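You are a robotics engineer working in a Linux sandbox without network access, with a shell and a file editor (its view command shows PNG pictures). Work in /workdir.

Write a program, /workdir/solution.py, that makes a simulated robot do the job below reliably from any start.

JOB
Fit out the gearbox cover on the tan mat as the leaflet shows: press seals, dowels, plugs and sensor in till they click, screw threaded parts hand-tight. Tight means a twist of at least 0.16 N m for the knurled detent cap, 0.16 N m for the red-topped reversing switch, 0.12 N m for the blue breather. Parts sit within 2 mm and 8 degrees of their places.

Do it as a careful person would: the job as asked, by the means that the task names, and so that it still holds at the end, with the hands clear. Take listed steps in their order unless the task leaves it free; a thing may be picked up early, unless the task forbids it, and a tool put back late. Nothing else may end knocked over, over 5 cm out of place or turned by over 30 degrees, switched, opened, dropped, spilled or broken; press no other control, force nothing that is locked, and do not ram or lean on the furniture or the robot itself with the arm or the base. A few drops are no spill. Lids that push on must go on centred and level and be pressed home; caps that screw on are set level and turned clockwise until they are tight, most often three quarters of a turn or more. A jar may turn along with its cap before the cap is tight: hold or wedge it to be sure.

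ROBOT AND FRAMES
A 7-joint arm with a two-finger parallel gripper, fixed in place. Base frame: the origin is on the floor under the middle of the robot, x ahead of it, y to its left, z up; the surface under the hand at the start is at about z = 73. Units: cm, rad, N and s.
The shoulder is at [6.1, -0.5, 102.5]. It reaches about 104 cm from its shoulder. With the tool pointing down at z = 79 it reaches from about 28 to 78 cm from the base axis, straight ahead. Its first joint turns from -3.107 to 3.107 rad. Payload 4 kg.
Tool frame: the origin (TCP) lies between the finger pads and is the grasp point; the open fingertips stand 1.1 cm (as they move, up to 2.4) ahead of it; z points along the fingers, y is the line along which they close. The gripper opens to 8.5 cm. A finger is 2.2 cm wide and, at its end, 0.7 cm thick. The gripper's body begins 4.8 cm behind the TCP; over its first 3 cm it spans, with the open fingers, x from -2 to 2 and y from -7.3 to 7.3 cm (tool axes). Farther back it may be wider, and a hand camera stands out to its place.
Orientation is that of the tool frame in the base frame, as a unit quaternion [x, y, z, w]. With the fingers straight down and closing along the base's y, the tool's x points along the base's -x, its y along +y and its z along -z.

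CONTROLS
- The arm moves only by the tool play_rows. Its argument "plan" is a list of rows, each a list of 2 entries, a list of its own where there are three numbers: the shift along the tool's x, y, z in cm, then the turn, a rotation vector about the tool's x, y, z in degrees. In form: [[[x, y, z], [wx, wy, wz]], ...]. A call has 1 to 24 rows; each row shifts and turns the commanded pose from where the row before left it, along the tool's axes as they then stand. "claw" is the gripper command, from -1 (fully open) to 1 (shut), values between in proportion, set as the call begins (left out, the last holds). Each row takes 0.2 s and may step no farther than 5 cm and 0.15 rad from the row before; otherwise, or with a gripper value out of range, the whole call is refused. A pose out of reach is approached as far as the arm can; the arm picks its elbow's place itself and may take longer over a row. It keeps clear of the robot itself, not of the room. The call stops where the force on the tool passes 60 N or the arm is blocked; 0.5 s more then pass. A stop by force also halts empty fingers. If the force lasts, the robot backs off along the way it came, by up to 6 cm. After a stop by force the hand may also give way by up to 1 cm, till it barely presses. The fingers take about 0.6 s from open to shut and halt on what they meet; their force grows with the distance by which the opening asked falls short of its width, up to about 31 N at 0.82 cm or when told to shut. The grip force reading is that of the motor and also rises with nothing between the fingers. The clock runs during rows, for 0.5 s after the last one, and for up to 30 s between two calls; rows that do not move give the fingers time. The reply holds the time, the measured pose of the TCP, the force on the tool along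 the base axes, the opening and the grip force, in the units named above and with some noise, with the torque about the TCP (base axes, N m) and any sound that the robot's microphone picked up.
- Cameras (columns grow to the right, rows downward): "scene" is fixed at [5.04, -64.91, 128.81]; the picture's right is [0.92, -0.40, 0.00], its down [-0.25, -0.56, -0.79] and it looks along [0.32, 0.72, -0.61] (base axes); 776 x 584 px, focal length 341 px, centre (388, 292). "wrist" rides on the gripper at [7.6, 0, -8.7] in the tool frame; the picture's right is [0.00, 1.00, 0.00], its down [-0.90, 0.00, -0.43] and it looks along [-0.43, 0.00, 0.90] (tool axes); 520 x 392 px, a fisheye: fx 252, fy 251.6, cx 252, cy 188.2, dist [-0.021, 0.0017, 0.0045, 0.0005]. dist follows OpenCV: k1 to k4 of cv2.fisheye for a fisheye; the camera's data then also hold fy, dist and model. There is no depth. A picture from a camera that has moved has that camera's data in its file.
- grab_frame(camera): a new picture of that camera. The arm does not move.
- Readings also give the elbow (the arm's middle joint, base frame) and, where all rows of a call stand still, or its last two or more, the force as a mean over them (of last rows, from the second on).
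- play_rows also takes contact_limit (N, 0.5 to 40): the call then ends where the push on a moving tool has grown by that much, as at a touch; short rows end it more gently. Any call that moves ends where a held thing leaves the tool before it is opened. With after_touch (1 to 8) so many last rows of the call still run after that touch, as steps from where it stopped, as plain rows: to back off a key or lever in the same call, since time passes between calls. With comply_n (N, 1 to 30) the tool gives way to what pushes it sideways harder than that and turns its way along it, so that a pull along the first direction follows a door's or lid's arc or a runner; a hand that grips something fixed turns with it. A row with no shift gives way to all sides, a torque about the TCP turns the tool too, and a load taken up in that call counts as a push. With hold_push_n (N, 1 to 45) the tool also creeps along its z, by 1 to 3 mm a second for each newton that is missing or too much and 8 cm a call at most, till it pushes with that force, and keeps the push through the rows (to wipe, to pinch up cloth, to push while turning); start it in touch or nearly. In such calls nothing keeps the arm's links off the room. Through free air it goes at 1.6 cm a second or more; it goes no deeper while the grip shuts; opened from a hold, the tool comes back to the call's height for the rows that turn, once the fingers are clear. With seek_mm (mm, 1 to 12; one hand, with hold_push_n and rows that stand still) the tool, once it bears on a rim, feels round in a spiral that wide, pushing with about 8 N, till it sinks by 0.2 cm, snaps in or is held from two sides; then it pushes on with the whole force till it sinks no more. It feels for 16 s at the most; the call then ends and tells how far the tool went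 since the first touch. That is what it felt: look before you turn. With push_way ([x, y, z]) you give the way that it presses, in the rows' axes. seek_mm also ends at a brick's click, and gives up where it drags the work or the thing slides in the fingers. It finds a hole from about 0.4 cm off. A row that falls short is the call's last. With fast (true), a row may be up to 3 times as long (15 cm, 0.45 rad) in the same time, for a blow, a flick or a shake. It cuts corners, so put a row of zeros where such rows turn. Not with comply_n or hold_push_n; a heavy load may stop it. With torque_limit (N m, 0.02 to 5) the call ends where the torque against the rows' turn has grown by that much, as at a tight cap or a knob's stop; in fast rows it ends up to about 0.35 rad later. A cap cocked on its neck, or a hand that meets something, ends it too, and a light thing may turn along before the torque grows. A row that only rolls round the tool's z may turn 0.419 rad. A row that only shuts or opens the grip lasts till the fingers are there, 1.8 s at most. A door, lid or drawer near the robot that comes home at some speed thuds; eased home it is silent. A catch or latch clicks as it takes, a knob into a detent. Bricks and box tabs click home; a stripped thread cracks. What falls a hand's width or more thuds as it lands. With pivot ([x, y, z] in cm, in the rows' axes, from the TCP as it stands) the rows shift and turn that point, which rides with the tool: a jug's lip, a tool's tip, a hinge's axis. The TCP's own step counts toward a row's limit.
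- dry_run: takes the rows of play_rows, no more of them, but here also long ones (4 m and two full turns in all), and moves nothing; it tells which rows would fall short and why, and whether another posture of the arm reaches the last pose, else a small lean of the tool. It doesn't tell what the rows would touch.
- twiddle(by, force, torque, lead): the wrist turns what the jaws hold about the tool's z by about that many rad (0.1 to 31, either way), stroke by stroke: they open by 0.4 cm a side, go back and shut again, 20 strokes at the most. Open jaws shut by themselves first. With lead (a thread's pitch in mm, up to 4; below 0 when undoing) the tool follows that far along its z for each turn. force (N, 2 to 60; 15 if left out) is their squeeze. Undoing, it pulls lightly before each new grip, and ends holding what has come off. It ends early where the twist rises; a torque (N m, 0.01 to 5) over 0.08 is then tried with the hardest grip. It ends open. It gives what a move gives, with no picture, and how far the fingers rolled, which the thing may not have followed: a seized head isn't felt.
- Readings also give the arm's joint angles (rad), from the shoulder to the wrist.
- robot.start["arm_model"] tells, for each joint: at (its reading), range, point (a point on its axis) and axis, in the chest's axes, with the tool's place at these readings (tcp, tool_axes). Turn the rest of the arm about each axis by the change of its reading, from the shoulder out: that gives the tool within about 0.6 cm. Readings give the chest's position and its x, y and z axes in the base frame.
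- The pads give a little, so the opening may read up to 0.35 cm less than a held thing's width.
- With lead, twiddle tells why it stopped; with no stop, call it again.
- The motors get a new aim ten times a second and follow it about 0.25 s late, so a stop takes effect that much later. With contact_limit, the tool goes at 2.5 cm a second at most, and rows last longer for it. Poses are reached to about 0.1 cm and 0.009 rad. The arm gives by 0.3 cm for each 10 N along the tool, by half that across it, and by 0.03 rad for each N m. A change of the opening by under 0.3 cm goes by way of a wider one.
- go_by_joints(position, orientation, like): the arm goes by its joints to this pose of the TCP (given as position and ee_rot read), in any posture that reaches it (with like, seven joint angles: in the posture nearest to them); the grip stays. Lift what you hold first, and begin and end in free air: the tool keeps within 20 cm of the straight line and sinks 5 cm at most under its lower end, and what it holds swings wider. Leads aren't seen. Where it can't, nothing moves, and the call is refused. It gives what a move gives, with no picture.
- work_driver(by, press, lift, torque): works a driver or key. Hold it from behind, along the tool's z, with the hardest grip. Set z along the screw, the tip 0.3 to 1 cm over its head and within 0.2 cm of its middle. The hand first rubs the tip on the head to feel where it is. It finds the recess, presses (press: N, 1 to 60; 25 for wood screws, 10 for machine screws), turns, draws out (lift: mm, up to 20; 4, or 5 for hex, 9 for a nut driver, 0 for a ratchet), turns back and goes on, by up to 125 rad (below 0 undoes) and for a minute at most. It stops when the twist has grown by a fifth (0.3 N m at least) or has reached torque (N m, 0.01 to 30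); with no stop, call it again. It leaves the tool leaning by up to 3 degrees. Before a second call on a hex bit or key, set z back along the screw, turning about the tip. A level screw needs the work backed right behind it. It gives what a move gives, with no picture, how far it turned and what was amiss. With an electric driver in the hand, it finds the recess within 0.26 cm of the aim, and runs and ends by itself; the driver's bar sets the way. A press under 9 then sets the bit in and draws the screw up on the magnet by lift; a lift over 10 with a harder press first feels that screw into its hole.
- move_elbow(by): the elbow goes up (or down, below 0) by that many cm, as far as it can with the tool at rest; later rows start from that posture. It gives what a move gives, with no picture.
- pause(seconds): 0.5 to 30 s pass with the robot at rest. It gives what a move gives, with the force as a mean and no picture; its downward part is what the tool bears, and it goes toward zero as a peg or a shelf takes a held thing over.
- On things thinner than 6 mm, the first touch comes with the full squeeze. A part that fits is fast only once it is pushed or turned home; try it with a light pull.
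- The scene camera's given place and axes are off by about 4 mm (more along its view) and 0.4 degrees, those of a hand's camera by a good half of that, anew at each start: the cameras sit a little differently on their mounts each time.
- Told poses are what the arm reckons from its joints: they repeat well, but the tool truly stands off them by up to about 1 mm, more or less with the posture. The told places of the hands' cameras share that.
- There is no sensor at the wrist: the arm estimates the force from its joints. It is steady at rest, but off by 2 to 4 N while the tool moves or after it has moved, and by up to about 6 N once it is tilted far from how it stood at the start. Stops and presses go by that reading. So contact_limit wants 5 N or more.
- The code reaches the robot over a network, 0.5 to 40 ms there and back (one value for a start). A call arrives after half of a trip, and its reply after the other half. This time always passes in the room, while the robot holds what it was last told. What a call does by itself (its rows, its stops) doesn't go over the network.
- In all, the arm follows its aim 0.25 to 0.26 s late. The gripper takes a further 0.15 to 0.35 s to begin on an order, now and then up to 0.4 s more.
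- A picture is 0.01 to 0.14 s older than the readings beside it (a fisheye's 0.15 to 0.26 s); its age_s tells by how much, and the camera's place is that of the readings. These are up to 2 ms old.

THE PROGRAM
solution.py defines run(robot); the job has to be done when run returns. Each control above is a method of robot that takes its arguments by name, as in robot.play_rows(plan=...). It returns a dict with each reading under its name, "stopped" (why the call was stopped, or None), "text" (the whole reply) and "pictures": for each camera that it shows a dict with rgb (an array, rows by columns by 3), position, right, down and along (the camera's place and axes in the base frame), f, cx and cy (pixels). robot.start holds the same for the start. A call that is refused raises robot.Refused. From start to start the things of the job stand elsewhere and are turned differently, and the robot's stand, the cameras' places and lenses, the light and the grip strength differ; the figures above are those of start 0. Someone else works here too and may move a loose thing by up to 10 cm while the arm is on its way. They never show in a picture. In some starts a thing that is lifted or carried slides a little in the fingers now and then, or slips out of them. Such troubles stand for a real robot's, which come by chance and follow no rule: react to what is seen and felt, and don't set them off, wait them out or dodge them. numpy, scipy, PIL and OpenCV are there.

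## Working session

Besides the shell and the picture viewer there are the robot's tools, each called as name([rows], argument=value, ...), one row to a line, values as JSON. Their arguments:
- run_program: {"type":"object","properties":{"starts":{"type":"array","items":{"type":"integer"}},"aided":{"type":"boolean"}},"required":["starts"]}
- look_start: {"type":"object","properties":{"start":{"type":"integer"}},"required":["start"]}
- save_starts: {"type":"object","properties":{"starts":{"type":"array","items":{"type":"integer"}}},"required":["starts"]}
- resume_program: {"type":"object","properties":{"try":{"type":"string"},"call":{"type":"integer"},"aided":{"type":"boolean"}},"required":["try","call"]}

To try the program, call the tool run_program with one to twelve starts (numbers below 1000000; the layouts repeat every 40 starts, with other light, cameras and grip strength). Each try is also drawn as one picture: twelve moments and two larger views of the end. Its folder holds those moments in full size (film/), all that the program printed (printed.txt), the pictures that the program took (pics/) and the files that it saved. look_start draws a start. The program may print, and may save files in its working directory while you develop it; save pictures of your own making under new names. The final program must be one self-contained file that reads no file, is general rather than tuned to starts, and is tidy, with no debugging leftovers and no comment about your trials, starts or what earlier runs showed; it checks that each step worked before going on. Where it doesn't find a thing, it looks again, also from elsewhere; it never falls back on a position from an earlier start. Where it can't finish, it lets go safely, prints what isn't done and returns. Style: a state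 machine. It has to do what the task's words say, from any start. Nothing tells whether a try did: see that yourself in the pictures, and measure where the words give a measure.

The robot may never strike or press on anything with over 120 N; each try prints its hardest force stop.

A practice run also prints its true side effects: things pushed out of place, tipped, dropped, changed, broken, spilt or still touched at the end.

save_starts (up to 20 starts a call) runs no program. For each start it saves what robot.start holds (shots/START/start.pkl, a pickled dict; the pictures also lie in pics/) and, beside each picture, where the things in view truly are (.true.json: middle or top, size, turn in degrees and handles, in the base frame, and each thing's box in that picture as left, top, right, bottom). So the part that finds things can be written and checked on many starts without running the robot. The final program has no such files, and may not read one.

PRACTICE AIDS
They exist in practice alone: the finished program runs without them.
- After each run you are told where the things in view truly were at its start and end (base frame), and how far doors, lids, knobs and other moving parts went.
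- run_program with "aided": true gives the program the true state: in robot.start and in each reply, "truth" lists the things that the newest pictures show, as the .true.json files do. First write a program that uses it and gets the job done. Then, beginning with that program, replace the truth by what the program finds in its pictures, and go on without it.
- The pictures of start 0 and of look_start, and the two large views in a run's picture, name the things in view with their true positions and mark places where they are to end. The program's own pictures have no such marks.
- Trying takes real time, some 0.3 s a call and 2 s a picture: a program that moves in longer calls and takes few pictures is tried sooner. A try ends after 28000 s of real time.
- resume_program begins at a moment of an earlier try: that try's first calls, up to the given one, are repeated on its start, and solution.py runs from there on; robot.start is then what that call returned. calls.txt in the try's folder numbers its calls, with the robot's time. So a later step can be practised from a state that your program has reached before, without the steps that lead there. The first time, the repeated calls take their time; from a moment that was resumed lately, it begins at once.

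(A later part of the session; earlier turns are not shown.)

```bash
cd /workdir; cat src/20_world.py src/40_plan.py
```

```text
# ---------------------------------------------------------------- the parts

# A part is a stack of convex prisms on its own z axis, with its foot at the origin.
# The marks are discs on a prism's upper and lower face, as (radius, look).
Prism = namedtuple("Prism", "outline low high wall face above below", defaults=[(), ()])
CIRCLE = ring(20)[:, :2]


class Kind:
    """A kind of part.

    Width is what the jaws close on, hold the fingertips' height above the foot, flats the
    angle between the ways in which the jaws can close, rests the slopes of its axis when it lies.
    It counts as upside down where its edges fit better that way by more than the turnover factor.
    """

    def __init__(self, name, stack, width=0.0, hold=0.0, flats=0.0, rests=(0.0,), turnover=None):
        self.name, self.stack, self.length = name, stack, stack[-1].high
        self.width, self.hold, self.flats, self.rests, self.turnover = width, hold, flats, rests, turnover
        self.waist = next(prism for prism in stack if prism.high > hold)
        self.head = max((self.waist.low + self.waist.high) / 2, min(1.45, self.length - 0.6))
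        self.reversible = len(stack) == 1 and stack[0].above == stack[0].below
        self.looks = {look for prism in stack for look in (prism.wall, prism.face, *dict(prism.above).values())}


def drum(radius, *rest):
    return Prism(radius * CIRCLE, *rest)


def block(xs, ys, low, high, wall, face):
    corners = [(xs[0], ys[0]), (xs[1], ys[0]), (xs[1], ys[1]), (xs[0], ys[1])]
    return Prism(np.array(corners), low, high, wall, face)


def bearing(name, radius, height, hole):
    marks = (radius - 0.28, "cage"), (hole + 0.28, "steel"), (hole, "hole")
    return Kind(name, [drum(radius, 0, height, "mirror", "steel", marks, marks)], 2 * radius, 0.75)


def seal(name, radius, height, hole, look):
    above, below = [(hole, "hole")], [(radius - 0.4, look), (hole, "hole")]
    return Kind(name, [drum(radius, 0, height, look, look, above, below)], 2 * radius, 0.4, turnover=1.17)


EAR = np.vstack([1.2 * ring(20)[:11] @ turn_z(np.pi / 2).T,
                 0.7 * ring(12)[:7] @ turn_z(-np.pi / 2).T + [2.1, 0, 0]])[:, :2]
LARGE_BEARING = bearing("large ball bearing", 2.35, 1.5, 1.2)
SMALL_BEARING = bearing("small ball bearing", 1.75, 1.4, 0.8)
LARGE_SEAL = seal("large oil seal", 2.85, 1.2, 1.15, "brown")
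SMALL_SEAL = seal("small oil seal", 2.25, 1.1, 0.85, "black")
PLUNGER = Kind("detent plunger",
               [drum(0.73, 0, 1.1, "mirror", "steel"), drum(0.41, 1.1, 3.8, "stem", "steel")],
               0.82, 2.55, rests=(-0.12,))
SPRING = Kind("green detent spring",
              [drum(0.7, 0, 2.6, "green", "green", [(0.45, "hole")], [(0.45, "hole")])], 1.42, 1.55)
CAP = Kind("knurled detent cap",
           [drum(1.53, 0, 2.7, "knurl", "brass", [], [(1.15, "brass")])], 3.08, 1.2, turnover=1.45)
BREATHER = Kind("blue breather",
                [drum(0.55, 0, 1.1, "stem", "steel"), drum(0.85, 1.1, 1.95, "stem", "steel"),
                 drum(1.25, 1.95, 3.15, "blue", "blue"), drum(0.8, 3.15, 3.4, "blue", "blue")],
                2.48, 2.0, rests=(0.0, 0.35))
SWITCH = Kind("red-topped reversing switch",
              [drum(0.8, 0, 0.9, "stem", "steel"),
               Prism(1.56 * ring(6)[:, :2], 0.9, 2.2, "mirror", "steel"),
               drum(0.9, 2.2, 3.3, "red", "red")],
              2.68, 1.15, flats=np.pi / 3, rests=(0.0, -0.33, 0.72))
SENSOR = Kind("black speed sensor",
              [drum(0.8, 0, 1.7, "black", "black"), Prism(EAR, 1.7, 2.1, "black", "black"),
               block((-0.75, 0.75), (-0.9, 0.9), 2.1, 3.6, "black", "black"),
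               block((-0.5, 0.5), (-0.7, 0.7), 3.6, 4.4, "grey", "grey")],
              1.65, 2.4, flats=np.pi / 2, rests=(-0.14,))
DOWEL = Kind("hollow dowel", [drum(0.7, 0, 2.2, "black", "black")], 1.4, 1.3)
PLUG = Kind("yellow port plug",
            [drum(1.0, 0, 0.85, "yellow", "yellow"), drum(1.5, 0.85, 1.7, "yellow", "yellow", [(1.22, "cup")])],
            2.96, 0.92, rests=(0.0, 0.6), turnover=0.92)


class Part:
    """A part where it was seen: the middle of its foot, and its axes as columns."""

    def __init__(self, kind, foot, axes=np.eye(3), score=0.0, shown=0.0):
        self.kind, self.foot, self.axes = kind, np.array(foot, float), axes
        self.score, self.shown = score, shown
        self.middle = self.foot + axes[:, 2] * kind.length / 2
        self.corners = np.vstack([self.place(p.outline, z) for p in kind.stack for z in (p.low, p.high)])
        self.floor = self.corners[:, 2].min()
        self.on_mat = abs(self.floor - TABLE) < 1e-3
        self.standing = self.on_mat and axes[2, 2] > 0.999
        (x, y), radius = cv2.minEnclosingCircle(self.corners[:, :2].astype(np.float32))
        self.post = x, y, radius, self.corners[:, 2].max()

    def place(self, outline, z):
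        return self.foot + np.c_[outline, np.full(len(outline), z)] @ self.axes.T

    def moved(self, shift, score=0.0, shown=0.0):
        return Part(self.kind, self.foot + shift, self.axes, score, shown)

    def flipped(self):
        return Part(self.kind, 2 * self.middle - self.foot, self.axes * [1, -1, -1], self.score, self.shown)

    def girth(self, way):
        """How wide it is along a direction where the jaws take it."""
        return np.ptp(self.place(self.kind.waist.outline, 0.0) @ way)

    def turned(self, angle, pivot):
        return Part(self.kind, pivot + turn_z(angle) @ (self.foot - pivot), turn_z(angle) @ self.axes)


# ---------------------------------------------------------------- the station

# Fixed things in the cover's frame, as x range, y range and top.
PLATE = ((-9.2, 9.2), (-15.2, 15.2), 73.7)
CASTING = ((-8.0, 8.0), (-14.2, 14.2), 76.2)
RACK = ((-8.0, 9.5), (-22.4, -18.8), 74.5)
SURROUNDINGS = (((-40.0, 40.0), (-120.0, -39.0), 84.0), ((33.0, 60.0), (-120.0, 120.0), 200.0),
                ((9.0, 32.0), (50.0, 120.0), 100.0))
MAT = ((-21.5, 31.5), (-36.0, 35.9))
OTHER_MAT = ((-21.5, 31.5), (37.9, 120.0))
BENCH = ((-22.4, 32.4), (-36.9, 49.0))
LEAFLET_HALF, LEAFLET_DEPTH, LEAFLET_TOP, LEAFLET_LEAN = 21.0, 19.3, 99.5, np.radians(30)


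def inside(points, xs, ys, margin=0.0):
    return ((points[..., 0] > xs[0] + margin) & (points[..., 0] < xs[1] - margin)
            & (points[..., 1] > ys[0] + margin) & (points[..., 1] < ys[1] - margin))


class Solid:
    """A box that stands on the table, its front leaning back by an angle."""

    def __init__(self, frame, xs, ys, top, lean=0.0):
        normals = np.array([[-np.cos(lean), 0, np.sin(lean)], [1, 0, 0], [0, -1, 0], [0, 1, 0], [0, 0, 1]])
        corners = np.array([[xs[0], ys[0], TABLE], [xs[1], ys[1], top]])[[0, 1, 0, 1, 1]]
        self.normals = normals @ frame.axes.T
        self.offsets = (self.normals * frame.to_base(corners)).sum(1)

    def gap(self, points, stretch=1.0):
        """Signed distance, in which height above the top counts by the stretch."""
        off = points @ self.normals.T - self.offsets
        off[..., -1] *= stretch
        return np.linalg.norm(np.maximum(off, 0), axis=-1) + np.minimum(off.max(-1), 0)

    def hides(self, eye, points, margin=0.0):
        """Whether it stands between the eye and the points."""
        enter, leave = 0.0, 1.0
        for normal, offset in zip(self.normals, self.offsets + margin):
            along = (points - eye) @ normal + 1e-9
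            share = (offset - eye @ normal) / along
            enter = np.maximum(enter, np.where(along < 0, share, 0))
            leave = np.minimum(leave, np.where(along > 0, share, 1))
        return enter < leave


def post_gap(points, x, y, radius, top, stretch):
    """Signed distance from an upright cylinder."""
    side, above = np.hypot(points[..., 0] - x, points[..., 1] - y) - radius, (points[..., 2] - top) * stretch
    return np.hypot(np.maximum(side, 0), np.maximum(above, 0)) + np.minimum(np.maximum(side, above), 0)


def hand_points(opening):
    """The hand as balls in the tool frame: their middles and radii."""
    fingers = np.vstack([box_points(*box, 1.1) for box in finger_boxes(opening)])
    swing = 0.58 - np.arcsin((opening / 2 - 0.57) / 5.75)
    joints = np.array([[opening / 2 + 2.55, fingertip(opening) - 5.1],
                       [3.06 + 3.17 * np.cos(swing), -8.35 + 3.17 * np.sin(swing)], [3.06, -8.35]])
    links = np.vstack([np.linspace(joints[0], joints[1], 6), np.linspace(joints[1], joints[2], 4)])
    balls = [(x, side * y, z, 0.7) for x in (-0.75, 0.75) for side in (-1, 1) for y, z in links]
    balls += [(x, y, z, 1.3) for x in (-0.8, 0.8) for y in (-2.4, -0.8, 0.8, 2.4) for z in (-5.9, -7.5)]
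    balls += [(0, 0, z, 4.6) for z in (-12, -15, -19, -24, -29, -33)]
    balls += [(x, y, -9.6, 2.2) for x in (4.5, 7.8) for y in (-0.8, 0.8)]
    balls += [(5.6, y, -17.5, 2.4) for y in (-3, 0, 3)]
    balls = np.vstack([np.c_[fingers, np.zeros(len(fingers))], balls])
    return balls[:, :3], balls[:, 3]


def in_base(poses, points):
    """Points of the tool frame at each of the poses."""
    return np.array([pose.point + points @ tool_axes(pose.heading, pose.tilt).T for pose in poses])


def densely(poses):
    """The path through the poses in short steps that the arm can reach."""
    path = []
    for a, b in zip(poses, poses[1:]):
        turn = np.hypot(b.heading - a.heading, b.tilt - a.tilt)
        count = int(np.ceil(max(np.linalg.norm(b.point - a.point) / 2.0, turn / 0.06) - 1e-6))
        path += [within_reach(between(a, b, (i + 1) / count)) for i in range(count)]
    return path


class Station:
    """What is known of the room: the cover, the leaflet, the other mat's kit, and loose and fitted parts.

    Shunned are the poses that have failed in this step, missed the parts that were not where they seemed.
    """

    def __init__(self, cover):
        self.cover = cover
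        self.fixtures = [Solid(cover, *box) for box in (PLATE, CASTING, RACK)]
        self.surroundings = [Solid(cover, *box) for box in SURROUNDINGS]
        self.bosses = [Part(Kind(name, [drum(bore.boss, 0, bore.rim - CASTING[2], "steel", "steel")]),
                            at_height(bore_centre(cover, name), CASTING[2])) for name, bore in BORES.items()]
        self.loose, self.fitted, self.shunned, self.missed = [], [], [], []
        self.place_leaflet(10.5, 0.0, 0.0, LEAFLET_HALF + 11)
        self.place_foreign([], OTHER_MAT[1][0] + 3)

    def place_leaflet(self, x, y, angle, half=LEAFLET_HALF):
        frame = Frame(*self.cover.to_base([x, y, 0])[:2], self.cover.angle + angle)
        self.leaflet = Solid(frame, (0, LEAFLET_DEPTH), (-half, half), LEAFLET_TOP, LEAFLET_LEAN)

    def place_foreign(self, things, known_to=BENCH[1][1]):
        """The other mat's things as far as they are known; the rest of it is kept clear of as a whole."""
        self.foreign = things
        self.unknown = Solid(self.cover, OTHER_MAT[0], (known_to, OTHER_MAT[1][1]), TABLE + 3.5)

    def can_hold(self, part):
        """Whether a part could be where it seems to be."""
        def kinds_there(others):
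            return [other.kind for other in others if np.linalg.norm(other.middle - part.middle) < 1.3]

        return (inside(self.cover.to_local(part.middle), *BENCH)
                and all(solid.gap(part.middle) > 0 for solid in (self.leaflet, self.fixtures[1], self.unknown))
                and not kinds_there(self.loose + self.fitted) and kinds_there(self.missed).count(part.kind) < 2)

    def at_bore(self, name):
        """A bore's boss and the parts that are in it."""
        centre = bore_centre(self.cover, name)
        return [part for part in self.bosses + self.fitted if np.linalg.norm((part.foot - centre)[:2]) < 0.5]

    def gap(self, points, skip=(), stretch=1.0):
        """Distance of points from all that stands on the table."""
        solids = self.fixtures + self.surroundings + [self.leaflet, self.unknown]
        gaps = [solid.gap(points, stretch) for solid in solids]
        posts = [part.post for part in self.bosses + self.loose + self.fitted + self.foreign if part not in skip]
        low = points[..., 2].min()
        return np.min(gaps + [post_gap(points, *post, stretch) for post in posts if post[3] > low - 4], 0)

    def room(self, poses, opening, skip=(), stretch=4.0):
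        """For each pose, the hand's distance from the nearest thing.

        Heights are known better than places, so that under the fingers counts by the stretch.
        """
        middles, radii = hand_points(opening)
        points, sharp = in_base(poses, middles), radii == 0
        gaps = self.gap(points, skip, np.where(sharp, stretch, 1))
        return (np.minimum(gaps, (points[..., 2] - TABLE) * np.where(sharp, 6, 1)) - radii).min(1)

    def viewpoint(self, target, distance, swivel=0.0):
        """A free pose from which the camera looks down at a point as steeply as it can."""
        eye, sight = np.array([7.6, 0, -8.7]), np.array([-0.21, 0, 0.978])
        options = []
        for farther in (0, 5, 10, 16):
            for off in np.radians(np.arange(-90, 91, 15)):
                for tilt in np.radians(np.arange(0, 49, 6)):
                    heading = bearing_of(target) + swivel + off
                    point = target - tool_axes(heading, tilt) @ (eye + (distance + farther) * sight)
                    pose = Pose(point, heading, tilt)
                    if reachable(pose):
                        options.append((abs(tilt - 0.2) + 0.3 * abs(off) + 0.05 * farther, pose))
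        options.sort(key=lambda option: option[0])
        return next((pose for _, pose in options if self.room([pose], FULL_OPENING)[0] > 2.5), None)

    def route(self, start, goal, opening, load=None):
        """A path to the goal over the things in between, as low as is safe.

        The load is the held part's corners in the tool frame.
        """
        def room(poses):
            gaps = self.room(poses, opening, stretch=1.0)
            return gaps if load is None else np.minimum(gaps, self.gap(in_base(poses, load)).min(1))

        ends = room([start, goal]) - 0.1
        front = [self.cover.to_base([min(x, -2.0), y, 0])
                 for x, y, _ in (self.cover.to_local(pose.point) for pose in (start, goal))]
        detours = [[], front[:1], front[1:], front]
        lowest = min(start.point[2], goal.point[2])
        if np.linalg.norm((goal.point - start.point)[:2]) > 8:
            hanging = hand_points(opening)[0] if load is None else load
            drop = max(pose.point[2] - in_base([pose], hanging)[..., 2].min() for pose in (start, goal))
            lowest = max(lowest, TABLE + (5 if load is None else 3) + drop)
        best = (-np.inf, [])
        for lift, detour in ((lift, d) for lift in np.arange(0, 30, 1.5) for d in detours[:1 + 3 * (lift > 7)]):
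            height = lowest + lift
            stops = [start.point] + detour + [goal.point]
            way = np.r_[0, np.cumsum([np.linalg.norm((b - a)[:2]) + 1e-3 for a, b in zip(stops, stops[1:])])]
            poses = [between(start, goal, share) for share in way / way[-1]]
< truncated lines 289-297 >
...=lambda option: option[0])
        return best[1]


# ---------------------------------------------------------------- grips and placings

# Heights of the part's foot: where it meets its bore, where it stops when it is set in, and
# where it ends. The twist is asked of a threaded part, well above what counts as tight.
Step = namedtuple("Step", "kind bore entry set seat finish twist", defaults=[0.0])
STEPS = (
    Step(LARGE_BEARING, "large", 76.94, 76.2, 76.2, "slip"),
    Step(SMALL_BEARING, "small", 76.94, 76.2, 76.2, "slip"),
    Step(LARGE_SEAL, "large", 77.7, 77.15, 76.94, "click"),
    Step(SMALL_SEAL, "small", 77.6, 77.1, 76.94, "click"),
    Step(PLUNGER, "detent", 78.54, 76.2, 76.2, "slip"),
    Step(SPRING, "detent", 80.0, 77.25, 77.25, "slip"),
    Step(CAP, "detent", 80.0, 78.3, 77.8, "screw", 0.22),
    Step(BREATHER, "vent", 78.23, 77.6, 77.1, "screw", 0.17),
    Step(SWITCH, "switch", 77.62, 77.2, 76.7, "screw", 0.22),
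    Step(SENSOR, "sensor", 78.02, 76.7, 76.41, "click"),
    Step(DOWEL, "dowel 1", 77.33, 76.5, 76.2, "click"),
    Step(DOWEL, "dowel 2", 77.33, 76.5, 76.2, "click"),
    Step(PLUG, "port 1", 77.23, 76.7, 76.4, "click"),
    Step(PLUG, "port 2", 77.23, 76.7, 76.4, "click"),
    Step(PLUG, "port 3", 77.23, 76.7, 76.4, "click"),
)
SOFT = (LARGE_SEAL, SMALL_SEAL)
FLAT = SOFT + (LARGE_BEARING, SMALL_BEARING, PLUG)
STAND_OFF = 6.0
SWIVELS = np.radians(np.arange(-135, 136, 15))
SKEWS = np.radians([0, -10, 10, -20, 20])
UPRIGHT_TILTS = np.radians(np.r_[-12:18:3, 18:71:4])
LEANING_TILTS = np.radians(np.arange(-40, 61, 5))
TILT_RANGE = np.radians([-42, 68])
TIPPING_RANGE = np.radians([-55, 80])

# The width is what the jaws close on; the part is given as it will be once they have.
# With a final grip it can go straight into its bore.
Grip = namedtuple("Grip", "cost pose opening width part final", defaults=[False])


def azimuth(way):
    return np.arctan2(way[1], way[0])


def backed(pose, distance):
    return shifted(pose, -distance * tool_axes(pose.heading, pose.tilt)[:, 2])


def headings_at(point, angle=None, spacing=2 * np.pi):
    """Headings that the wrist can take at a point: all, or those at a spacing from an angle."""
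    bearing = bearing_of(point)
    if angle is None:
        return bearing + SWIVELS
    return bearing + wrap(angle - bearing + np.arange(0, 6.2, spacing))


def cramp(room):
    """What it costs to work with so little room."""
    return 12 * np.maximum(0.8 - room, 0) ** 2 + 0.15 * np.maximum(2.0 - room, 0)


def strain(pose):
    """What it costs to swivel the hand, and to tilt it out of the arm's plane."""
    swivel = pose.heading - bearing_of(pose.point)
    return 0.2 * abs(swivel) + 0.8 * abs(pose.tilt * np.sin(swivel))


def tips_at(point, width, heading, tilt, floor):
    """The pose with the fingertips round a point; leaning, their lower corner stays off the floor."""
    inset = 0.5 * np.clip(tilt / 0.35, -1, 1)
    dip = (1.1 - abs(inset)) * abs(np.sin(tilt))
    point = at_height(point, max(point[2] + dip / 2, floor + 0.17 + dip))
    return Pose(point - tool_axes(heading, tilt) @ [-inset, 0, fingertip(width)], heading, tilt)


def lowest_point(pose, opening):
    """How low the hand reaches, with a margin."""
    middles, radii = hand_points(opening)
    return (in_base([pose], middles)[0, :, 2] - radii - np.where(radii, 0.5, 0.17)).min()


class Held:
    """A part in the tool's frame."""

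    def __init__(self, part, pose, width):
        axes = tool_axes(pose.heading, pose.tilt)
        self.kind, self.part = part.kind, Part(part.kind, (part.foot - pose.point) @ axes, axes.T @ part.axes)
        axis = part.axes[:, 2]
        self.crosswise = abs(self.part.axes[1, 2]) < 0.3
        self.tilt, self.width = pose.tilt, width
        self.slope = np.arctan2(axis[2], axis @ flat(pose.heading))

    def centre(self):
        """The closing jaws have brought its axis between them."""
        self.part = self.part.moved([0, -self.part.middle[1], 0])

    def tilt_for(self, slope):
        """The tool's tilt that gives the part's axis this slope."""
        return TILT_RANGE.mean() + wrap(self.tilt + slope - self.slope - TILT_RANGE.mean())

    def at(self, pose):
        axes = tool_axes(pose.heading, pose.tilt)
        return Part(self.kind, pose.point + axes @ self.part.foot, axes @ self.part.axes)

    def pose_for(self, foot, heading, tilt):
        return Pose(foot - tool_axes(heading, tilt) @ self.part.foot, heading, tilt)

    def nearest_tilt(self, slopes, limits):
        """The tilt within the limits that brings its axis nearest to one of the slopes, and the angle left."""
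        tilts = [(np.clip(wanted, *limits), wanted) for wanted in map(self.tilt_for, slopes)]
        tilt, wanted = min(tilts, key=lambda pair: 10 * abs(pair[0] - pair[1]) + abs(pair[0]))
        return tilt, abs(wanted - tilt)

    def resting_tilt(self):
        """The tilt for setting it down, and a rank for what is left to do.

        Where the hand can't stand it up, a flat part is tipped to fall that way and a tall one is laid down.
        """
        kind = self.kind
        if not self.crosswise:
            return self.tilt, 2.5
        ends = (np.pi / 2, -np.pi / 2) if kind.reversible else (np.pi / 2,)
        tilt, left = self.nearest_tilt(ends, TILT_RANGE)
        if left > 0.3 and kind not in FLAT:
            tilt, left = self.nearest_tilt((kind.rests[0], np.pi - kind.rests[0]), TILT_RANGE)
            return tilt, 1.8 + 2 * left
        if left > 0.5:
            tilt, left = self.nearest_tilt(ends, TIPPING_RANGE)
        falls_back = kind in SOFT and left > 1.15
        return tilt, 0.5 * (left > 0) + left + falls_back


def least_tilt(point):
    """The tilt that the tool needs to have its fingertips at a point."""
    poses = (tips_at(point, 1.0, bearing_of(point), tilt, TABLE) for tilt in np.radians(np.arange(0, 60)))
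    return next((pose.tilt for pose in poses if reachable(pose)), np.pi / 3)


def needed_tilt(station, step):
    """The tilt that the tool needs to bring a part over its bore."""
    return least_tilt(at_height(bore_centre(station.cover, step.bore), step.entry + 0.6 + step.kind.hold))


def placing(station, held, step, stretch=0.0):
    """The best pose that sets the held part into its bore, or None if it needs a new grip."""
    tilt = held.tilt_for(np.pi / 2)
    if not held.crosswise or abs(tilt) > needed_tilt(station, step) + (0.04 if step.finish == "screw" else 0.15):
        return None
    foot = at_height(bore_centre(station.cover, step.bore), step.set)
    headings = headings_at(foot)
    if held.kind is SENSOR:
        ear = azimuth(held.at(Pose(foot, 0.0, tilt)).axes[:, 0])
        headings = headings_at(foot, station.cover.angle + np.pi - ear)
    poses = [held.pose_for(foot, heading, tilt) for heading in headings]
    poses = [pose for pose in poses
             if reachable(pose, stretch) and reachable(shifted(pose, (step.entry - step.set) * UP), stretch)]
    if not poses:
        return None
    room = station.room(poses, held.width + 0.7, station.at_bore(step.bore))
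    costs = cramp(room) + [strain(pose) for pose in poses]
    return poses[costs.argmin()] if room[costs.argmin()] > 0.1 else None


def holds(part):
    """The ways to take a part, as (point for the fingertips, width, heading, skew, risk).

    Jaws that are skew to the part's flats or length turn it as they close.
    """
    kind, axis = part.kind, part.axes[:, 2]
    head, turn = part.foot + axis * kind.head, azimuth(part.axes[:, 0])
    if axis[2] > 0.97:
        heights = [kind.hold] if part.standing else [kind.hold, max(kind.hold, kind.length - 0.5)]
        ways = [(part.foot + height * axis, kind.width, turn, kind.flats, risk) for risk, height in enumerate(heights)]
    elif axis[2] < -0.97:
        ways = [(head - 0.4 * UP, kind.width, turn, kind.flats, 0)]
    else:
        width = part.girth(flat(azimuth(axis) + np.pi / 2))
        ways = [(head - depth * UP, width, azimuth(axis), np.pi, risk) for depth, risk in ((1.0, 0), (0.4, 3))]
    if abs(axis[2]) < 0.5:
        ways += [(part.middle + share * kind.width * UP, kind.length, azimuth(axis) + np.pi / 2, np.pi, risk)
                 for share, risk in ((-0.3, 0), (0.1, 2))]
    for point, width, angle, spacing, risk in ways:
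        for skew in SKEWS if spacing else [0.0]:
            for heading in headings_at(point, angle + skew, spacing) if spacing else headings_at(point):
                yield point, width, heading, skew, risk


def shunning(station, pose):
    """What a pose costs for being like those that have failed."""
    return 3 * sum(np.linalg.norm(pose.point - other.point) < 2 and abs(pose.heading - other.heading) < 0.3
                   and abs(pose.tilt - other.tilt) < 0.3 for other in station.shunned)


def best_grip(station, part, step, tight=False):
    """The grip that has room and brings the part nearest to its bore, or None.

    In a tight spot the fingers may take it higher up, and brush what stands round it.
    """
    options, least = [], -0.25 * tight
    tilts = np.r_[needed_tilt(station, step), UPRIGHT_TILTS] if part.standing else LEANING_TILTS
    for point, width, heading, skew, risk in holds(part):
        taken = part.turned(skew, point)
        for pose in (tips_at(point, width, heading, tilt, part.floor) for tilt in tilts):
            if reachable(pose) and reachable(backed(pose, STAND_OFF)):
                tilt, rank = Held(taken, pose, width).resting_tilt()
                cost = (2.5 * rank + abs(pose.tilt) + abs(tilt) + 0.5 * (tilt < -0.5) + 3 * abs(skew) + risk
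                        + strain(pose) + shunning(station, pose))
                grip = Grip(cost, pose, width + 2.2 * abs(skew), width, taken, part.standing)
                options.append(grip)
                options += [grip._replace(cost=cost + 1.5, pose=shifted(pose, aside * flat(heading)), final=False)
                            for aside in (-0.75, 0.75)]
    if tight:
        options += [grip._replace(cost=grip.cost + 2, pose=shifted(grip.pose, 0.55 * UP), final=False)
                    for grip in options]
    best = None
    for grip in sorted(options, key=lambda grip: grip.cost):
        if best and grip.cost > best.cost:
            break
        if station.room([grip.pose], grip.width, [part])[0] <= least:
            continue
        way = [backed(grip.pose, distance) for distance in (0, 2, 4, STAND_OFF)] + [shifted(grip.pose, 2 * UP)]
        shut = station.room(way, grip.width, [part]).min()
        final = grip.final and shut > 0 and bool(placing(station, Held(grip.part, grip.pose, grip.width), step))
        for play, risk in ((1.5, 0.0), (0.7, 0.4)):
            room = min(shut, station.room(way, grip.opening + play, [part]).min())
            cost = grip.cost + (not final) + risk + cramp(room)
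            if room > least and not (best and cost > best.cost):
                best = grip._replace(cost=cost, opening=grip.opening + play, final=final)
    return best


def resting_place(station, held, near):
    """The pose that sets the held part down on a free spot of the mat within easy reach."""
    tilt, rank = held.resting_tilt()
    xs, ys = (MAT[0][0] + 4, 9), (MAT[1][0] + 4, MAT[1][1] - 3)
    spots = station.cover.to_base(box_points(xs, ys, (TABLE, TABLE), 1.5)[::2])
    free = np.min([station.gap(spots + height * UP) for height in (0.5, 4)], 0)
    out = np.linalg.norm((spots - SHOULDER)[:, :2], axis=1)
    costs = (0.02 * np.linalg.norm(spots - near, axis=1) + 0.25 * np.maximum(6.5 + min(2 * rank, 2) - free, 0)
             + 0.2 * np.maximum(out - (52 if rank else 66), 0) + 0.2 * np.maximum((44 if rank else 36) - out, 0))
    best = (np.inf, None)
    for cost, spot in sorted(zip(costs, spots), key=lambda option: option[0])[:150]:
        if cost > best[0]:
            break
        poses = []
        for heading in headings_at(spot)[::2]:
            part = held.at(Pose(np.zeros(3), heading, tilt))
            poses.append(Pose(spot - at_height(part.middle, part.floor), heading, tilt))
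        poses = [shifted(pose, max(TABLE - lowest_point(pose, held.width), 0) * UP) for pose in poses]
        for pose in (pose for pose in poses if reachable(pose) and reachable(backed(pose, STAND_OFF))):
            room = station.room([pose, backed(pose, 3)], held.width + 1.2).min()
            total = cost + cramp(room) + strain(pose)
            best = min(best, (total, pose), key=lambda option: option[0])
    return best[1]


def best_sweep(station, part):
    """Where the shut fingers come down beside a part and the shift that pushes it into the open, or None."""
    outline, options = part.corners + 0.3 * UP, []
    tight = min(station.gap(outline, [part], 10).min(), 0.2) - 0.3
    for way in ring(16):
        for length in (3, 6, 10):
            gaps = station.gap(outline + np.arange(1, length + 0.5)[:, None, None] * way, [part], 10).min(1)
            end = part.middle + way * length
            if gaps.min() > tight and inside(station.cover.to_local(end), *BENCH, 4):
                nearer = np.linalg.norm(part.middle - SHOULDER) - np.linalg.norm(end - SHOULDER)
                options.append((min(gaps[-1], 5) + 0.2 * nearer - 0.15 * length, way, length))
    for _, way, length in sorted(options, key=lambda option: -option[0]):
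        behind = ((part.middle - part.corners) @ way).max() + 1.5
        start = at_height(part.middle - behind * way, max(part.floor, part.middle[2] - 0.8))
        poses = [tips_at(start + aside * np.cross(UP, way), 0.0, heading, tilt, start[2])
                 for aside in (0.0, -0.6, 0.6) for heading in headings_at(start)
                 for tilt in np.radians([0, 20, 40, 60])]
        paths = [[shifted(pose, 2.5 * UP)] + [shifted(pose, way * at) for at in np.linspace(0, length + 0.6, 5)]
                 for pose in poses if not shunning(station, pose)]
        paths = [path for path in paths if all(map(reachable, path))]
        if paths:
            room = np.min([station.room(poses, 0.0, [part]) for poses in zip(*paths)], 0)
            best = np.argmin(cramp(room) + [0.5 * path[1].tilt + strain(path[1]) for path in paths])
            if room[best] > 0:
                return paths[best][1], way * (length + 0.6)
    return None


def working_pose(station, point, opening, bore, across=None):
    """The steepest pose with room that has the fingertips at a point over a bore, if asked across a heading."""
    tilt = least_tilt(point)
    poses = [Pose(point - tool_axes(heading, tilt)[:, 2] * fingertip(opening), heading, tilt)
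             for heading in headings_at(point)]
    poses = [pose for pose in poses if reachable(pose)] or [poses[len(poses) // 2]]
    costs = cramp(station.room(poses, opening, station.at_bore(bore))) + [strain(pose) for pose in poses]
    if across is not None:
        costs += [2 * abs(np.cos(pose.heading - across)) for pose in poses]
    return poses[costs.argmin()]
```

```bash
cd /workdir; cat dev/vlib.py; echo ------; cat dev/ev_inspect.py; echo ------; cat dev/trace.py; echo -----; cat dev/flow.sh; ls dev runs | head -150 | tr '\n' ' '
```

```text
import pickle,glob,types,sys,time
exec(''.join(open(f).read() for f in sorted(glob.glob('/workdir/src/[1234]*.py'))))
K={t.kind.name:t.kind for t in STEPS}; KINDS=list(K.values())
def load_run(path):
    d=pickle.load(open(path+'/data.pkl','rb')); st=Station(Frame(*d['cover'])); V=[]
    for x in d['D']:
        v=View(x['pic'],types.SimpleNamespace(point=x['point'],axes=x['axes'],opening=x['opening'],pose=x.get("pose") and Pose(*x["pose"])),d['mount']); v.tag=x['tag']; v.truth=x['truth']; V.append(v)
    return st,V
def true_part(t):
    k=K[t['name']]; c=np.array(t['centre']); yaw=np.radians(t['yaw'])
    if t['tilt']>12: return None
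    foot=at_height(c,t['foot_top_z'][0])
    if k is SENSOR:
        foot=foot+0.8*flat(yaw+np.pi/2); yaw-=np.pi/2
    return Part(k,foot,turn_z(yaw))
def true_parts(v): return [p for p in (true_part(t) for t in v.truth if t['name'] in K) if p is not None]
def save(f,im): cv2.imwrite(f,np.ascontiguousarray(np.clip(im,0,255).astype(np.uint8)[...,::-1]))
def grid(ims,n):
    ims=list(ims)+[ims[0]*0]*(-len(ims)%n)
    return np.vstack([np.hstack(ims[i:i+n]) for i in range(0,len(ims),n)])
RUNS=sorted(glob.glob('/workdir/runs/00[89]_start*'))
def load_scenes(path):
    d=pickle.load(open(path+'/data.pkl','rb')); st,V=load_run(path)
    if 'leaflet' not in d:
        c,m,e=fit_cover(V[:9],st.cover,d['mount']); d['cover']=(*c.origin[:2],c.angle); d['mount']=m; st=Station(c)
        d['leaflet']=find_leaflet([Scene(v,st) for v in V[:9]],c); pickle.dump(d,open(path+'/data.pkl','wb')); st,V=load_run(path)
    st.place_leaflet(*d['leaflet'])
    return st,[Scene(v,st) for v in V]
def outline(im,view,part,col=(255,0,255),corner=0,scale=1):
    c=np.zeros(im.shape[:2],np.uint8); paint(c,view,part,corner,scale)
    e=(c!=cv2.erode(c,np.ones((2,2),np.uint8))); im[e]=col
def crop(view,part,n=44,scale=3,parts=None):
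    c=(view.project(part.middle)-n).round().astype(int)
    im=cv2.resize(window(view.rgb,c,(2*n,2*n)),None,fx=scale,fy=scale,interpolation=cv2.INTER_CUBIC)
    im=im*min(3,190/max(1,np.percentile(im[...,0],70)))
    for p in ([part] if parts is None else parts): outline(im,view,p,(255,0,255),c,scale)
    return im
import json
C=pickle.load(open('/workdir/dev/covers.pkl','rb'))
C[19]=(65.2,22.7,np.pi/4)
def layout(s):
    T=[]
    for cam in ('scene','wrist'):
        t=json.load(open(f'/workdir/shots/{s}/pics/000_{cam}.true.json')); t=t if isinstance(t,list) else t['things']
        T+=[x for x in t if 'centre' in x and not any(x['name']==y['name'] and x['centre']==y['centre'] for y in T)]
    if s not in C: return None
    x,y,a=C[s]; d,l=turn_z(-a)[:2,:2]@[x,y]; d=52.2+5*round((d-52.2)/5); l=5*round(l/5); x,y=turn_z(a)[:2,:2]@[d,l]
    st=Station(Frame(x,y,a)); lf=[t for t in T if 'leaflet' in t['name']]
    if lf:
        t=lf[0]; b=np.radians(t['yaw']+90); f=st.cover.to_local(np.array(t['centre'])-flat(b)*9.65); st.place_leaflet(f[0],f[1],wrap(b-a))
    else: st.place_leaflet(11.5,0,0)
    for t in T:
        if t['name'] not in K: continue
        p=true_part(t)
        if p is None:
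            k=K[t['name']]; ax=np.diag([1.,-1,-1]) if t['tilt']>170 else Rotation.from_euler('ZYZ',[{4:-0.6,19:2.46,28:2.36}[s],np.pi/2-k.rests[-1],0]).as_matrix()
            p=resting(k,at_height(t['centre'],TABLE),ax)
        st.loose.append(p)
    return st
def load_pic(run,i):
    """Station as it was known at picture i of a traced run, and the picture's view."""
    d=pickle.load(open(f'/workdir/runs/{run}/data.pkl','rb')); st=Station(Frame(*d['cover'])); st.place_leaflet(*d['leaflet'])
    if i>=1000: i=min(range(len(d['D'])),key=lambda k:abs(d['D'][k]['n']-(i-1000)))
    x=d['D'][i]; st.loose=[Part(K[n],f,a) for n,f,a in x['loose'] or []]; st.fitted=[Part(K[n],f,a) for n,f,a in x['fitted'] or []]
    v=View(x['pic'],types.SimpleNamespace(point=x['point'],axes=x['axes'],opening=x['opening'],pose=x.get("pose") and Pose(*x["pose"])),d['mount']); v.tag=x['tag']; v.truth=x['truth']; v.x=x; v.i=i
    return st,v
def bright(v,k=1.0): return cv2.resize(v.rgb*min(2.5,200/np.percentile(v.rgb,88)),None,fx=k,fy=k,interpolation=cv2.INTER_CUBIC)
def traced(run,tags):
    """Yields (station, view) for the pictures of a traced run that were taken in these states."""
    d=pickle.load(open(run+'/data.pkl','rb'))
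    for i,x in enumerate(d['D']):
        if x['tag'] not in tags: continue
        st=Station(Frame(*d['cover'])); st.place_leaflet(*d['leaflet'])
        st.loose=[Part(K[n],f,a) for n,f,a in x['loose'] or []]; st.fitted=[Part(K[n],f,a) for n,f,a in x['fitted'] or []]
        v=View(x['pic'],types.SimpleNamespace(point=x['point'],axes=x['axes'],opening=x['opening'],pose=x.get("pose") and Pose(*x["pose"])),d['mount']); v.tag=x['tag']; v.truth=x['truth']; v.x=x; v.i=i
        yield st,v
def grounds(st,S):
    v=S.view; H,W=v.grey.shape
    local=st.cover.to_local(v.on_level(np.stack(np.meshgrid(np.arange(W),np.arange(H)),-1),TABLE))
    return local,{"mat":inside(local,*MAT,0.3),"bench":~inside(local,*MAT,-0.3)&inside(local,*BENCH,0.4),"beyond":~inside(local,*BENCH,-0.4)&inside(local,*BENCH,-2.5)}
def unpack(o):
    x=o['x']; st=Station(Frame(*o['cover'])); st.place_leaflet(*o['leaflet']); c=np.array(o['t']['centre'])
    st.loose=[p for p in (Part(K[n],f,a) for n,f,a in x['loose'] or []) if np.linalg.norm(p.middle-c)>1.5]; st.fitted=[Part(K[n],f,a) for n,f,a in x['fitted'] or []]
    v=View(x['pic'],types.SimpleNamespace(point=x['point'],axes=x['axes'],opening=x['opening'],pose=None),o['mount'])
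    s=Scene(v,st); s.explain(st.loose); return st,s,c
def search_at(run,n):
    """The station, kind, true place and scenes (2 round + 5 compared) of the first search after call n."""
    d=pickle.load(open(f'/workdir/runs/{run}/data.pkl','rb')); D=d['D']
    i=next(i for i,x in enumerate(D) if x['n']>n and x['tag']=='search')
    mk=lambda x: View(x['pic'],types.SimpleNamespace(point=x['point'],axes=x['axes'],opening=x['opening'],pose=Pose(*x['pose'])),d['mount'])
    x=D[i]; st=Station(Frame(*d['cover'])); st.place_leaflet(*d['leaflet'])
    st.loose=[Part(K[m],f,a) for m,f,a in x['loose']]; st.fitted=[Part(K[m],f,a) for m,f,a in x['fitted']]
    bare=[mk(y) for y in D if y['tag']=='survey'][:5]; k=K[x['step'][0]]
    sc=[Scene(mk(y),st) for y in D[i:i+2]]+[Scene(mk(y),st,b) for y,b in zip(D[i+2:i+7],bare)]
    T=[t for y in D[i:i+7] for t in y['truth'] if t['name']==k.name and all(np.linalg.norm(p.middle-t['centre'])>1.2 for p in st.loose+st.fitted if p.kind is k)]
    return st,k,(T[0] if T else None),sc
------
"""Re-runs the recognition on the picture pairs of every inspect of the aided runs."""
exec(open('/workdir/dev/vlib.py').read())
import os,collections
cv2.setNumThreads(1)
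from multiprocessing import Pool
def collect():
    out=[]
    for run in sorted(glob.glob('/workdir/runs/018_*')+glob.glob('/workdir/runs/02[0-9]_*')):
        d=pickle.load(open(run+'/data.pkl','rb')); D=d['D']; seen=collections.Counter(); i=0
        while i<len(D)-1:
            x,y=D[i],D[i+1]; i+=1
            if x['tag']!='inspect' or y['tag']!='inspect' or not x['truth']: continue
            i+=1; mid=(x['point']+y['point'])/2
            L=[(n,f,a) for n,f,a in x['loose'] if n==x['step'][0]]
            T=[t for t in x['truth']+y['truth'] if t['name']==x['step'][0] and t['centre'][2]<76.2]
            if not T or not L: continue
            l=min(L,key=lambda l:np.linalg.norm((l[1]-mid)[:2])); t=min(T,key=lambda t:np.linalg.norm(t['centre']-l[1]))
            if np.linalg.norm((t['centre']-l[1])[:2])>9: continue
            key=(x['step'],t['tilt']//10); seen[key]+=1
            if seen[key]<=(2 if t['tilt']>5 else 1): out.append(dict(run=run.split('/')[-1],xs=[{k:z[k] for k in z if k!='truth'} for z in (x,y)],l=l,t=t,cover=d['cover'],mount=d['mount'],leaflet=d['leaflet']))
    return out
if not os.path.exists('/tmp/insp.pkl'): pickle.dump(collect(),open('/tmp/insp.pkl','wb'))
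SET=pickle.load(open('/tmp/insp.pkl','rb'))
def setup(o):
    x=o['xs'][0]; st=Station(Frame(*o['cover'])); st.place_leaflet(*o['leaflet'])
    st.loose=[Part(K[n],f,a) for n,f,a in x['loose'] if np.linalg.norm(f-o['l'][1])>1e-6]; st.fitted=[Part(K[n],f,a) for n,f,a in x['fitted']]
    sc=[Scene(View(z['pic'],types.SimpleNamespace(point=z['point'],axes=z['axes'],opening=z['opening'],pose=None),o['mount']),st) for z in o['xs']]
    return st,sc,Part(K[o['l'][0]],*o['l'][1:])
def one(i):
    o=SET[i]; st,sc,p=setup(o); t=o['t']; t0=time.process_time()
    f=find_fallen(sc,st,p.kind,[p]) if find_fallen.__code__.co_argcount>3 else find_fallen(sc,st,p.kind)
    head=f"{i} {o['run'][1:3]}/{o['run'].split('start')[1]}@{o['xs'][0]['n']} {p.kind.name[-12:]} z{t['centre'][2]} true {t['tilt']}"
    if not f: return head+' NONE',time.process_time()-t0
    tilt=np.degrees(np.arccos(np.clip(f.axes[2,2],-1,1))); e=np.linalg.norm((f.middle-t['centre'])[:2]); d=abs(tilt-t['tilt'])
    if p.kind in (DOWEL,SPRING,LARGE_BEARING,SMALL_BEARING): d=min(d,abs(180-tilt-t['tilt']))
    return (head+f' got {tilt:.0f} err {e:.1f} q {f.score/max(f.shown,1):.1f}' if d>14 or e>(1.0 if p.kind is SENSOR else 0.45) else None),time.process_time()-t0
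if __name__=='__main__':
    idx=[i for i,o in enumerate(SET) if len(sys.argv)<2 or any(a in o['l'][0] for a in sys.argv[1:])]
    with Pool(2) as P: R=P.map(one,idx,1)
    print(len(idx),'cases',f'{np.mean([r[1] for r in R]):.1f}s each; wrong:'); print('\n'.join(r[0] for r in R if r[0]))
------


# ---- development tracing (not part of the final program)
import pickle as _pk, time as _tm, traceback as _tb
_LOG = open('log.txt', 'w', buffering=1); _PICS = []
def _log(*a): print(*a, file=_LOG)
class _Spy:
    def __init__(s, robot): s.r = robot; s.start = robot.start; s.Refused = robot.Refused; s.n = 0; s.job = None; s.t = 0; s.all = {}
    def __getattr__(s, name):
        f = getattr(s.r, name)
        def call(**k):
            s.n += 1; o = f(**k); s.t = o.get('t', s.t)
            if name == 'grab_frame':
                j = s.job; _PICS.append(dict(tag=j.state, n=s.n, pic=o['pictures']['wrist'], point=j.arm.point, axes=j.arm.axes, pose=tuple(j.arm.pose), opening=j.arm.opening, truth=o.get('truth'), step=j.step and (j.step.kind.name, j.step.bore),
                    loose=j.station and [(p.kind.name, p.foot, p.axes) for p in j.station.loose], fitted=j.station and [(p.kind.name, p.foot, p.axes) for p in j.station.fitted], held=j.held and (j.held.part.foot, j.held.part.axes)))
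                _log(f'   {s.n} picture {len(_PICS)-1}'); s.truth = o.get('truth'); s.all.update({(t['name'], tuple(np.round(t['centre']))): t for t in s.truth or [] if 'centre' in t})
            else:
                extra = [l for l in o['text'].split('\n') if l.startswith(('heard', 'stopped', 'the tool went', 'fingers rolled', 'strokes'))]
                opts = {a: (round(b, 2) if isinstance(b, float) else b) for a, b in k.items() if a not in ('plan', 'like', 'position', 'orientation', 'push_way')}
                _log(f"   {s.n} t{s.t:.0f} {name if name != 'play_rows' else len(k['plan'])} {opts or ''} p{o['position']} f{np.round(o['contact_force']).astype(int).tolist()} w{o['grip_width']} g{o['grip_force']:.1f} {' | '.join(extra).replace('the force on the tool changed by as much as was asked; the commanded pose now lies on the row', 'TOUCH#').split('#')[0][:170]}")
            return o
        return call
def _truth(job, spy, tag):
    if 'truth' not in spy.start or not job.step: return
    job.look(); ts = [t for t in spy.truth if t['name'] == job.step.kind.name]
    if not ts: _log('  TRUTH', tag, 'unseen'); return
    t = min(ts, key=lambda t: np.linalg.norm(np.array(t['centre']) - job.arm.point)); c = np.array(t['centre'])
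    if job.step.kind is SENSOR: c = c + 0.8 * flat(np.radians(t['yaw'] + 90))
    s = f"  TRUTH {tag} {t['centre']} yaw {t['yaw']} tilt {t['tilt']} z {t['foot_top_z']} from bore {np.round((c - bore_centre(job.station.cover, job.step.bore))[:2], 2)}"
    if job.held: s += f" in hand off {np.round((c - job.held.at(job.arm.pose).middle) @ job.arm.axes, 2)}"
    _log(s)
def _run(self):
    spy = self.robot; spy.job = self; state = self.find_cover; last = None
    try:
        while state:
            self.state = state.__name__; t = _tm.process_time()
            a = self.arm; _log(f"{self.state} {self.step.kind.name + '/' + self.step.bore if self.step else ''} sw {np.degrees(a.pose.heading - bearing_of(a.point)):.0f} tilt {np.degrees(a.pose.tilt):.0f} j {np.round(a.joints, 1).tolist()}")
            if self.state in TRUTH_AT: _truth(self, spy, self.state)
            if self.state == 'choose' and last in ('search', 'inspect') and 'truth' in spy.start: _log('  TRUE', [(t['centre'], t['tilt']) for t in spy.all.values() if t['name'] == self.step.kind.name])
            if self.state in ('search', 'inspect'): spy.all = {}
            last = self.state
            if self.state == 'pick': _log(f'  part {self.part.foot.round(2)} axis {self.part.axes[:, 2].round(2)} q {self.part.score / max(self.part.shown, 1):.2f} grip cost {self.grip.cost:.2f} w {self.grip.width} open {self.grip.opening:.1f} tilt {np.degrees(self.grip.pose.tilt):.0f}')
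            n = len(self.undone)
            try: state = state()
            except Exception as fault: _log('REFUSED', _tb.format_exc()); state = self.recover(fault)
            if len(self.undone) > n: _log('GAVE UP', self.undone[-1][1])
            if self.state in ('survey', 'search', 'inspect') and self.station: _log('  missing', [k.name for k in self.missing()], 'odd', [(p.kind.name[:12], p.middle.round(1).tolist(), p.axes[:, 2].round(2).tolist(), round(p.score), round(p.shown)) for p in self.station.loose if not p.standing])
    except Exception:
        _log(_tb.format_exc()); raise
    finally:
        st = self.station
        _pk.dump(dict(D=_PICS, cover=st and (*st.cover.origin[:2], st.cover.angle), mount=self.mount, leaflet=st and st.leaflet_place), open('data.pkl', 'wb'))
TRUTH_AT = ('recentre', 'carry', 'set_down', 'set_in', 'press', 'done', 'lost', 'retake', 'take_out')
Job.run = _run
_place = Station.place_leaflet
def _pl(self, x, y, angle, half=LEAFLET_HALF): self.leaflet_place = x, y, angle, half; _place(self, x, y, angle, half)
Station.place_leaflet = _pl
def run(robot):
    Job(_Spy(robot)).run()
-----
#!/bin/bash
for d in runs/$1; do echo "${d##*start}: $(grep -E '^[a-zGR]|DROP' $d/log.txt | awk '{print $1}' | tr '\n' ' ' | sed -e 's/choose approach pick grasp lift/P/g' -e 's/find_cover survey//' -e 's/next_step/|/g' -e 's/carry set_in/C/g' -e 's/P C \(work_on \|start_thread screw \)\?press done/./g' -e 's/P set_down \./:/g' -e 's/ | /|/g')"; done
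dev: ba.py ba3.pkl cf.py collect.py covers.pkl drop.py drop_seal.py drops.py ed.py ev_close.py ev_cover.py ev_fallen.py ev_foreign.py ev_heading.py ev_inspect.py ev_leaf.py ev_moves.py ev_near.py ev_phantom.py ev_plan.py ev_pocket.py ev_survey.py ev_survey2.py feet.py flow.sh gallery.py geo.py good_017.py good_019.py learn.py mkset.py samples.pkl samples.py seals.py see.py show.sh slides.py src_019 src_021 src_023 src_027 stepl.sh sum.py t1.py t2.py trace.py turns.py tw.py vlib.py x1.py x2.py x3.py x4.py x5.py xlib.py  runs: 002_start1 004_start1 005_start3 006_start3 007_start3 008_start13 008_start17 008_start4 008_start6 009_start0 009_start1 009_start12 009_start15 009_start16 009_start19 009_start2 009_start22 009_start28 009_start7 009_start8 009_start9 010_start17 010_start3 010_start6 011_start13 011_start19 011_start22 011_start28 011_start30 011_start33 011_start37 011_start39 011_start4 011_start9 012_start10 012_start13 012_start19 013_start13 014_start13 015_start13 016_start13 017_start10 017_start19 017_start45 017_start51 017_start53 017_start58 017_start61 017_start64 017_start66 017_start67 017_start77 017_start78 018_start100 018_start101 018_start103 018_start104 018_start105 018_start106 018_start93 018_start98 019_start124 019_start133 019_start134 019_start138 019_start139 019_start142 019_start149 019_start151 019_start152 019_start154 019_start155 019_start156 020_start160 020_start161 020_start162 020_start163 020_start165 020_start167 020_start170 020_start172 020_start177 020_start179 021_start200 021_start201 021_start202 021_start203 021_start205 021_start206 021_start207 021_start208 021_start209 
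```

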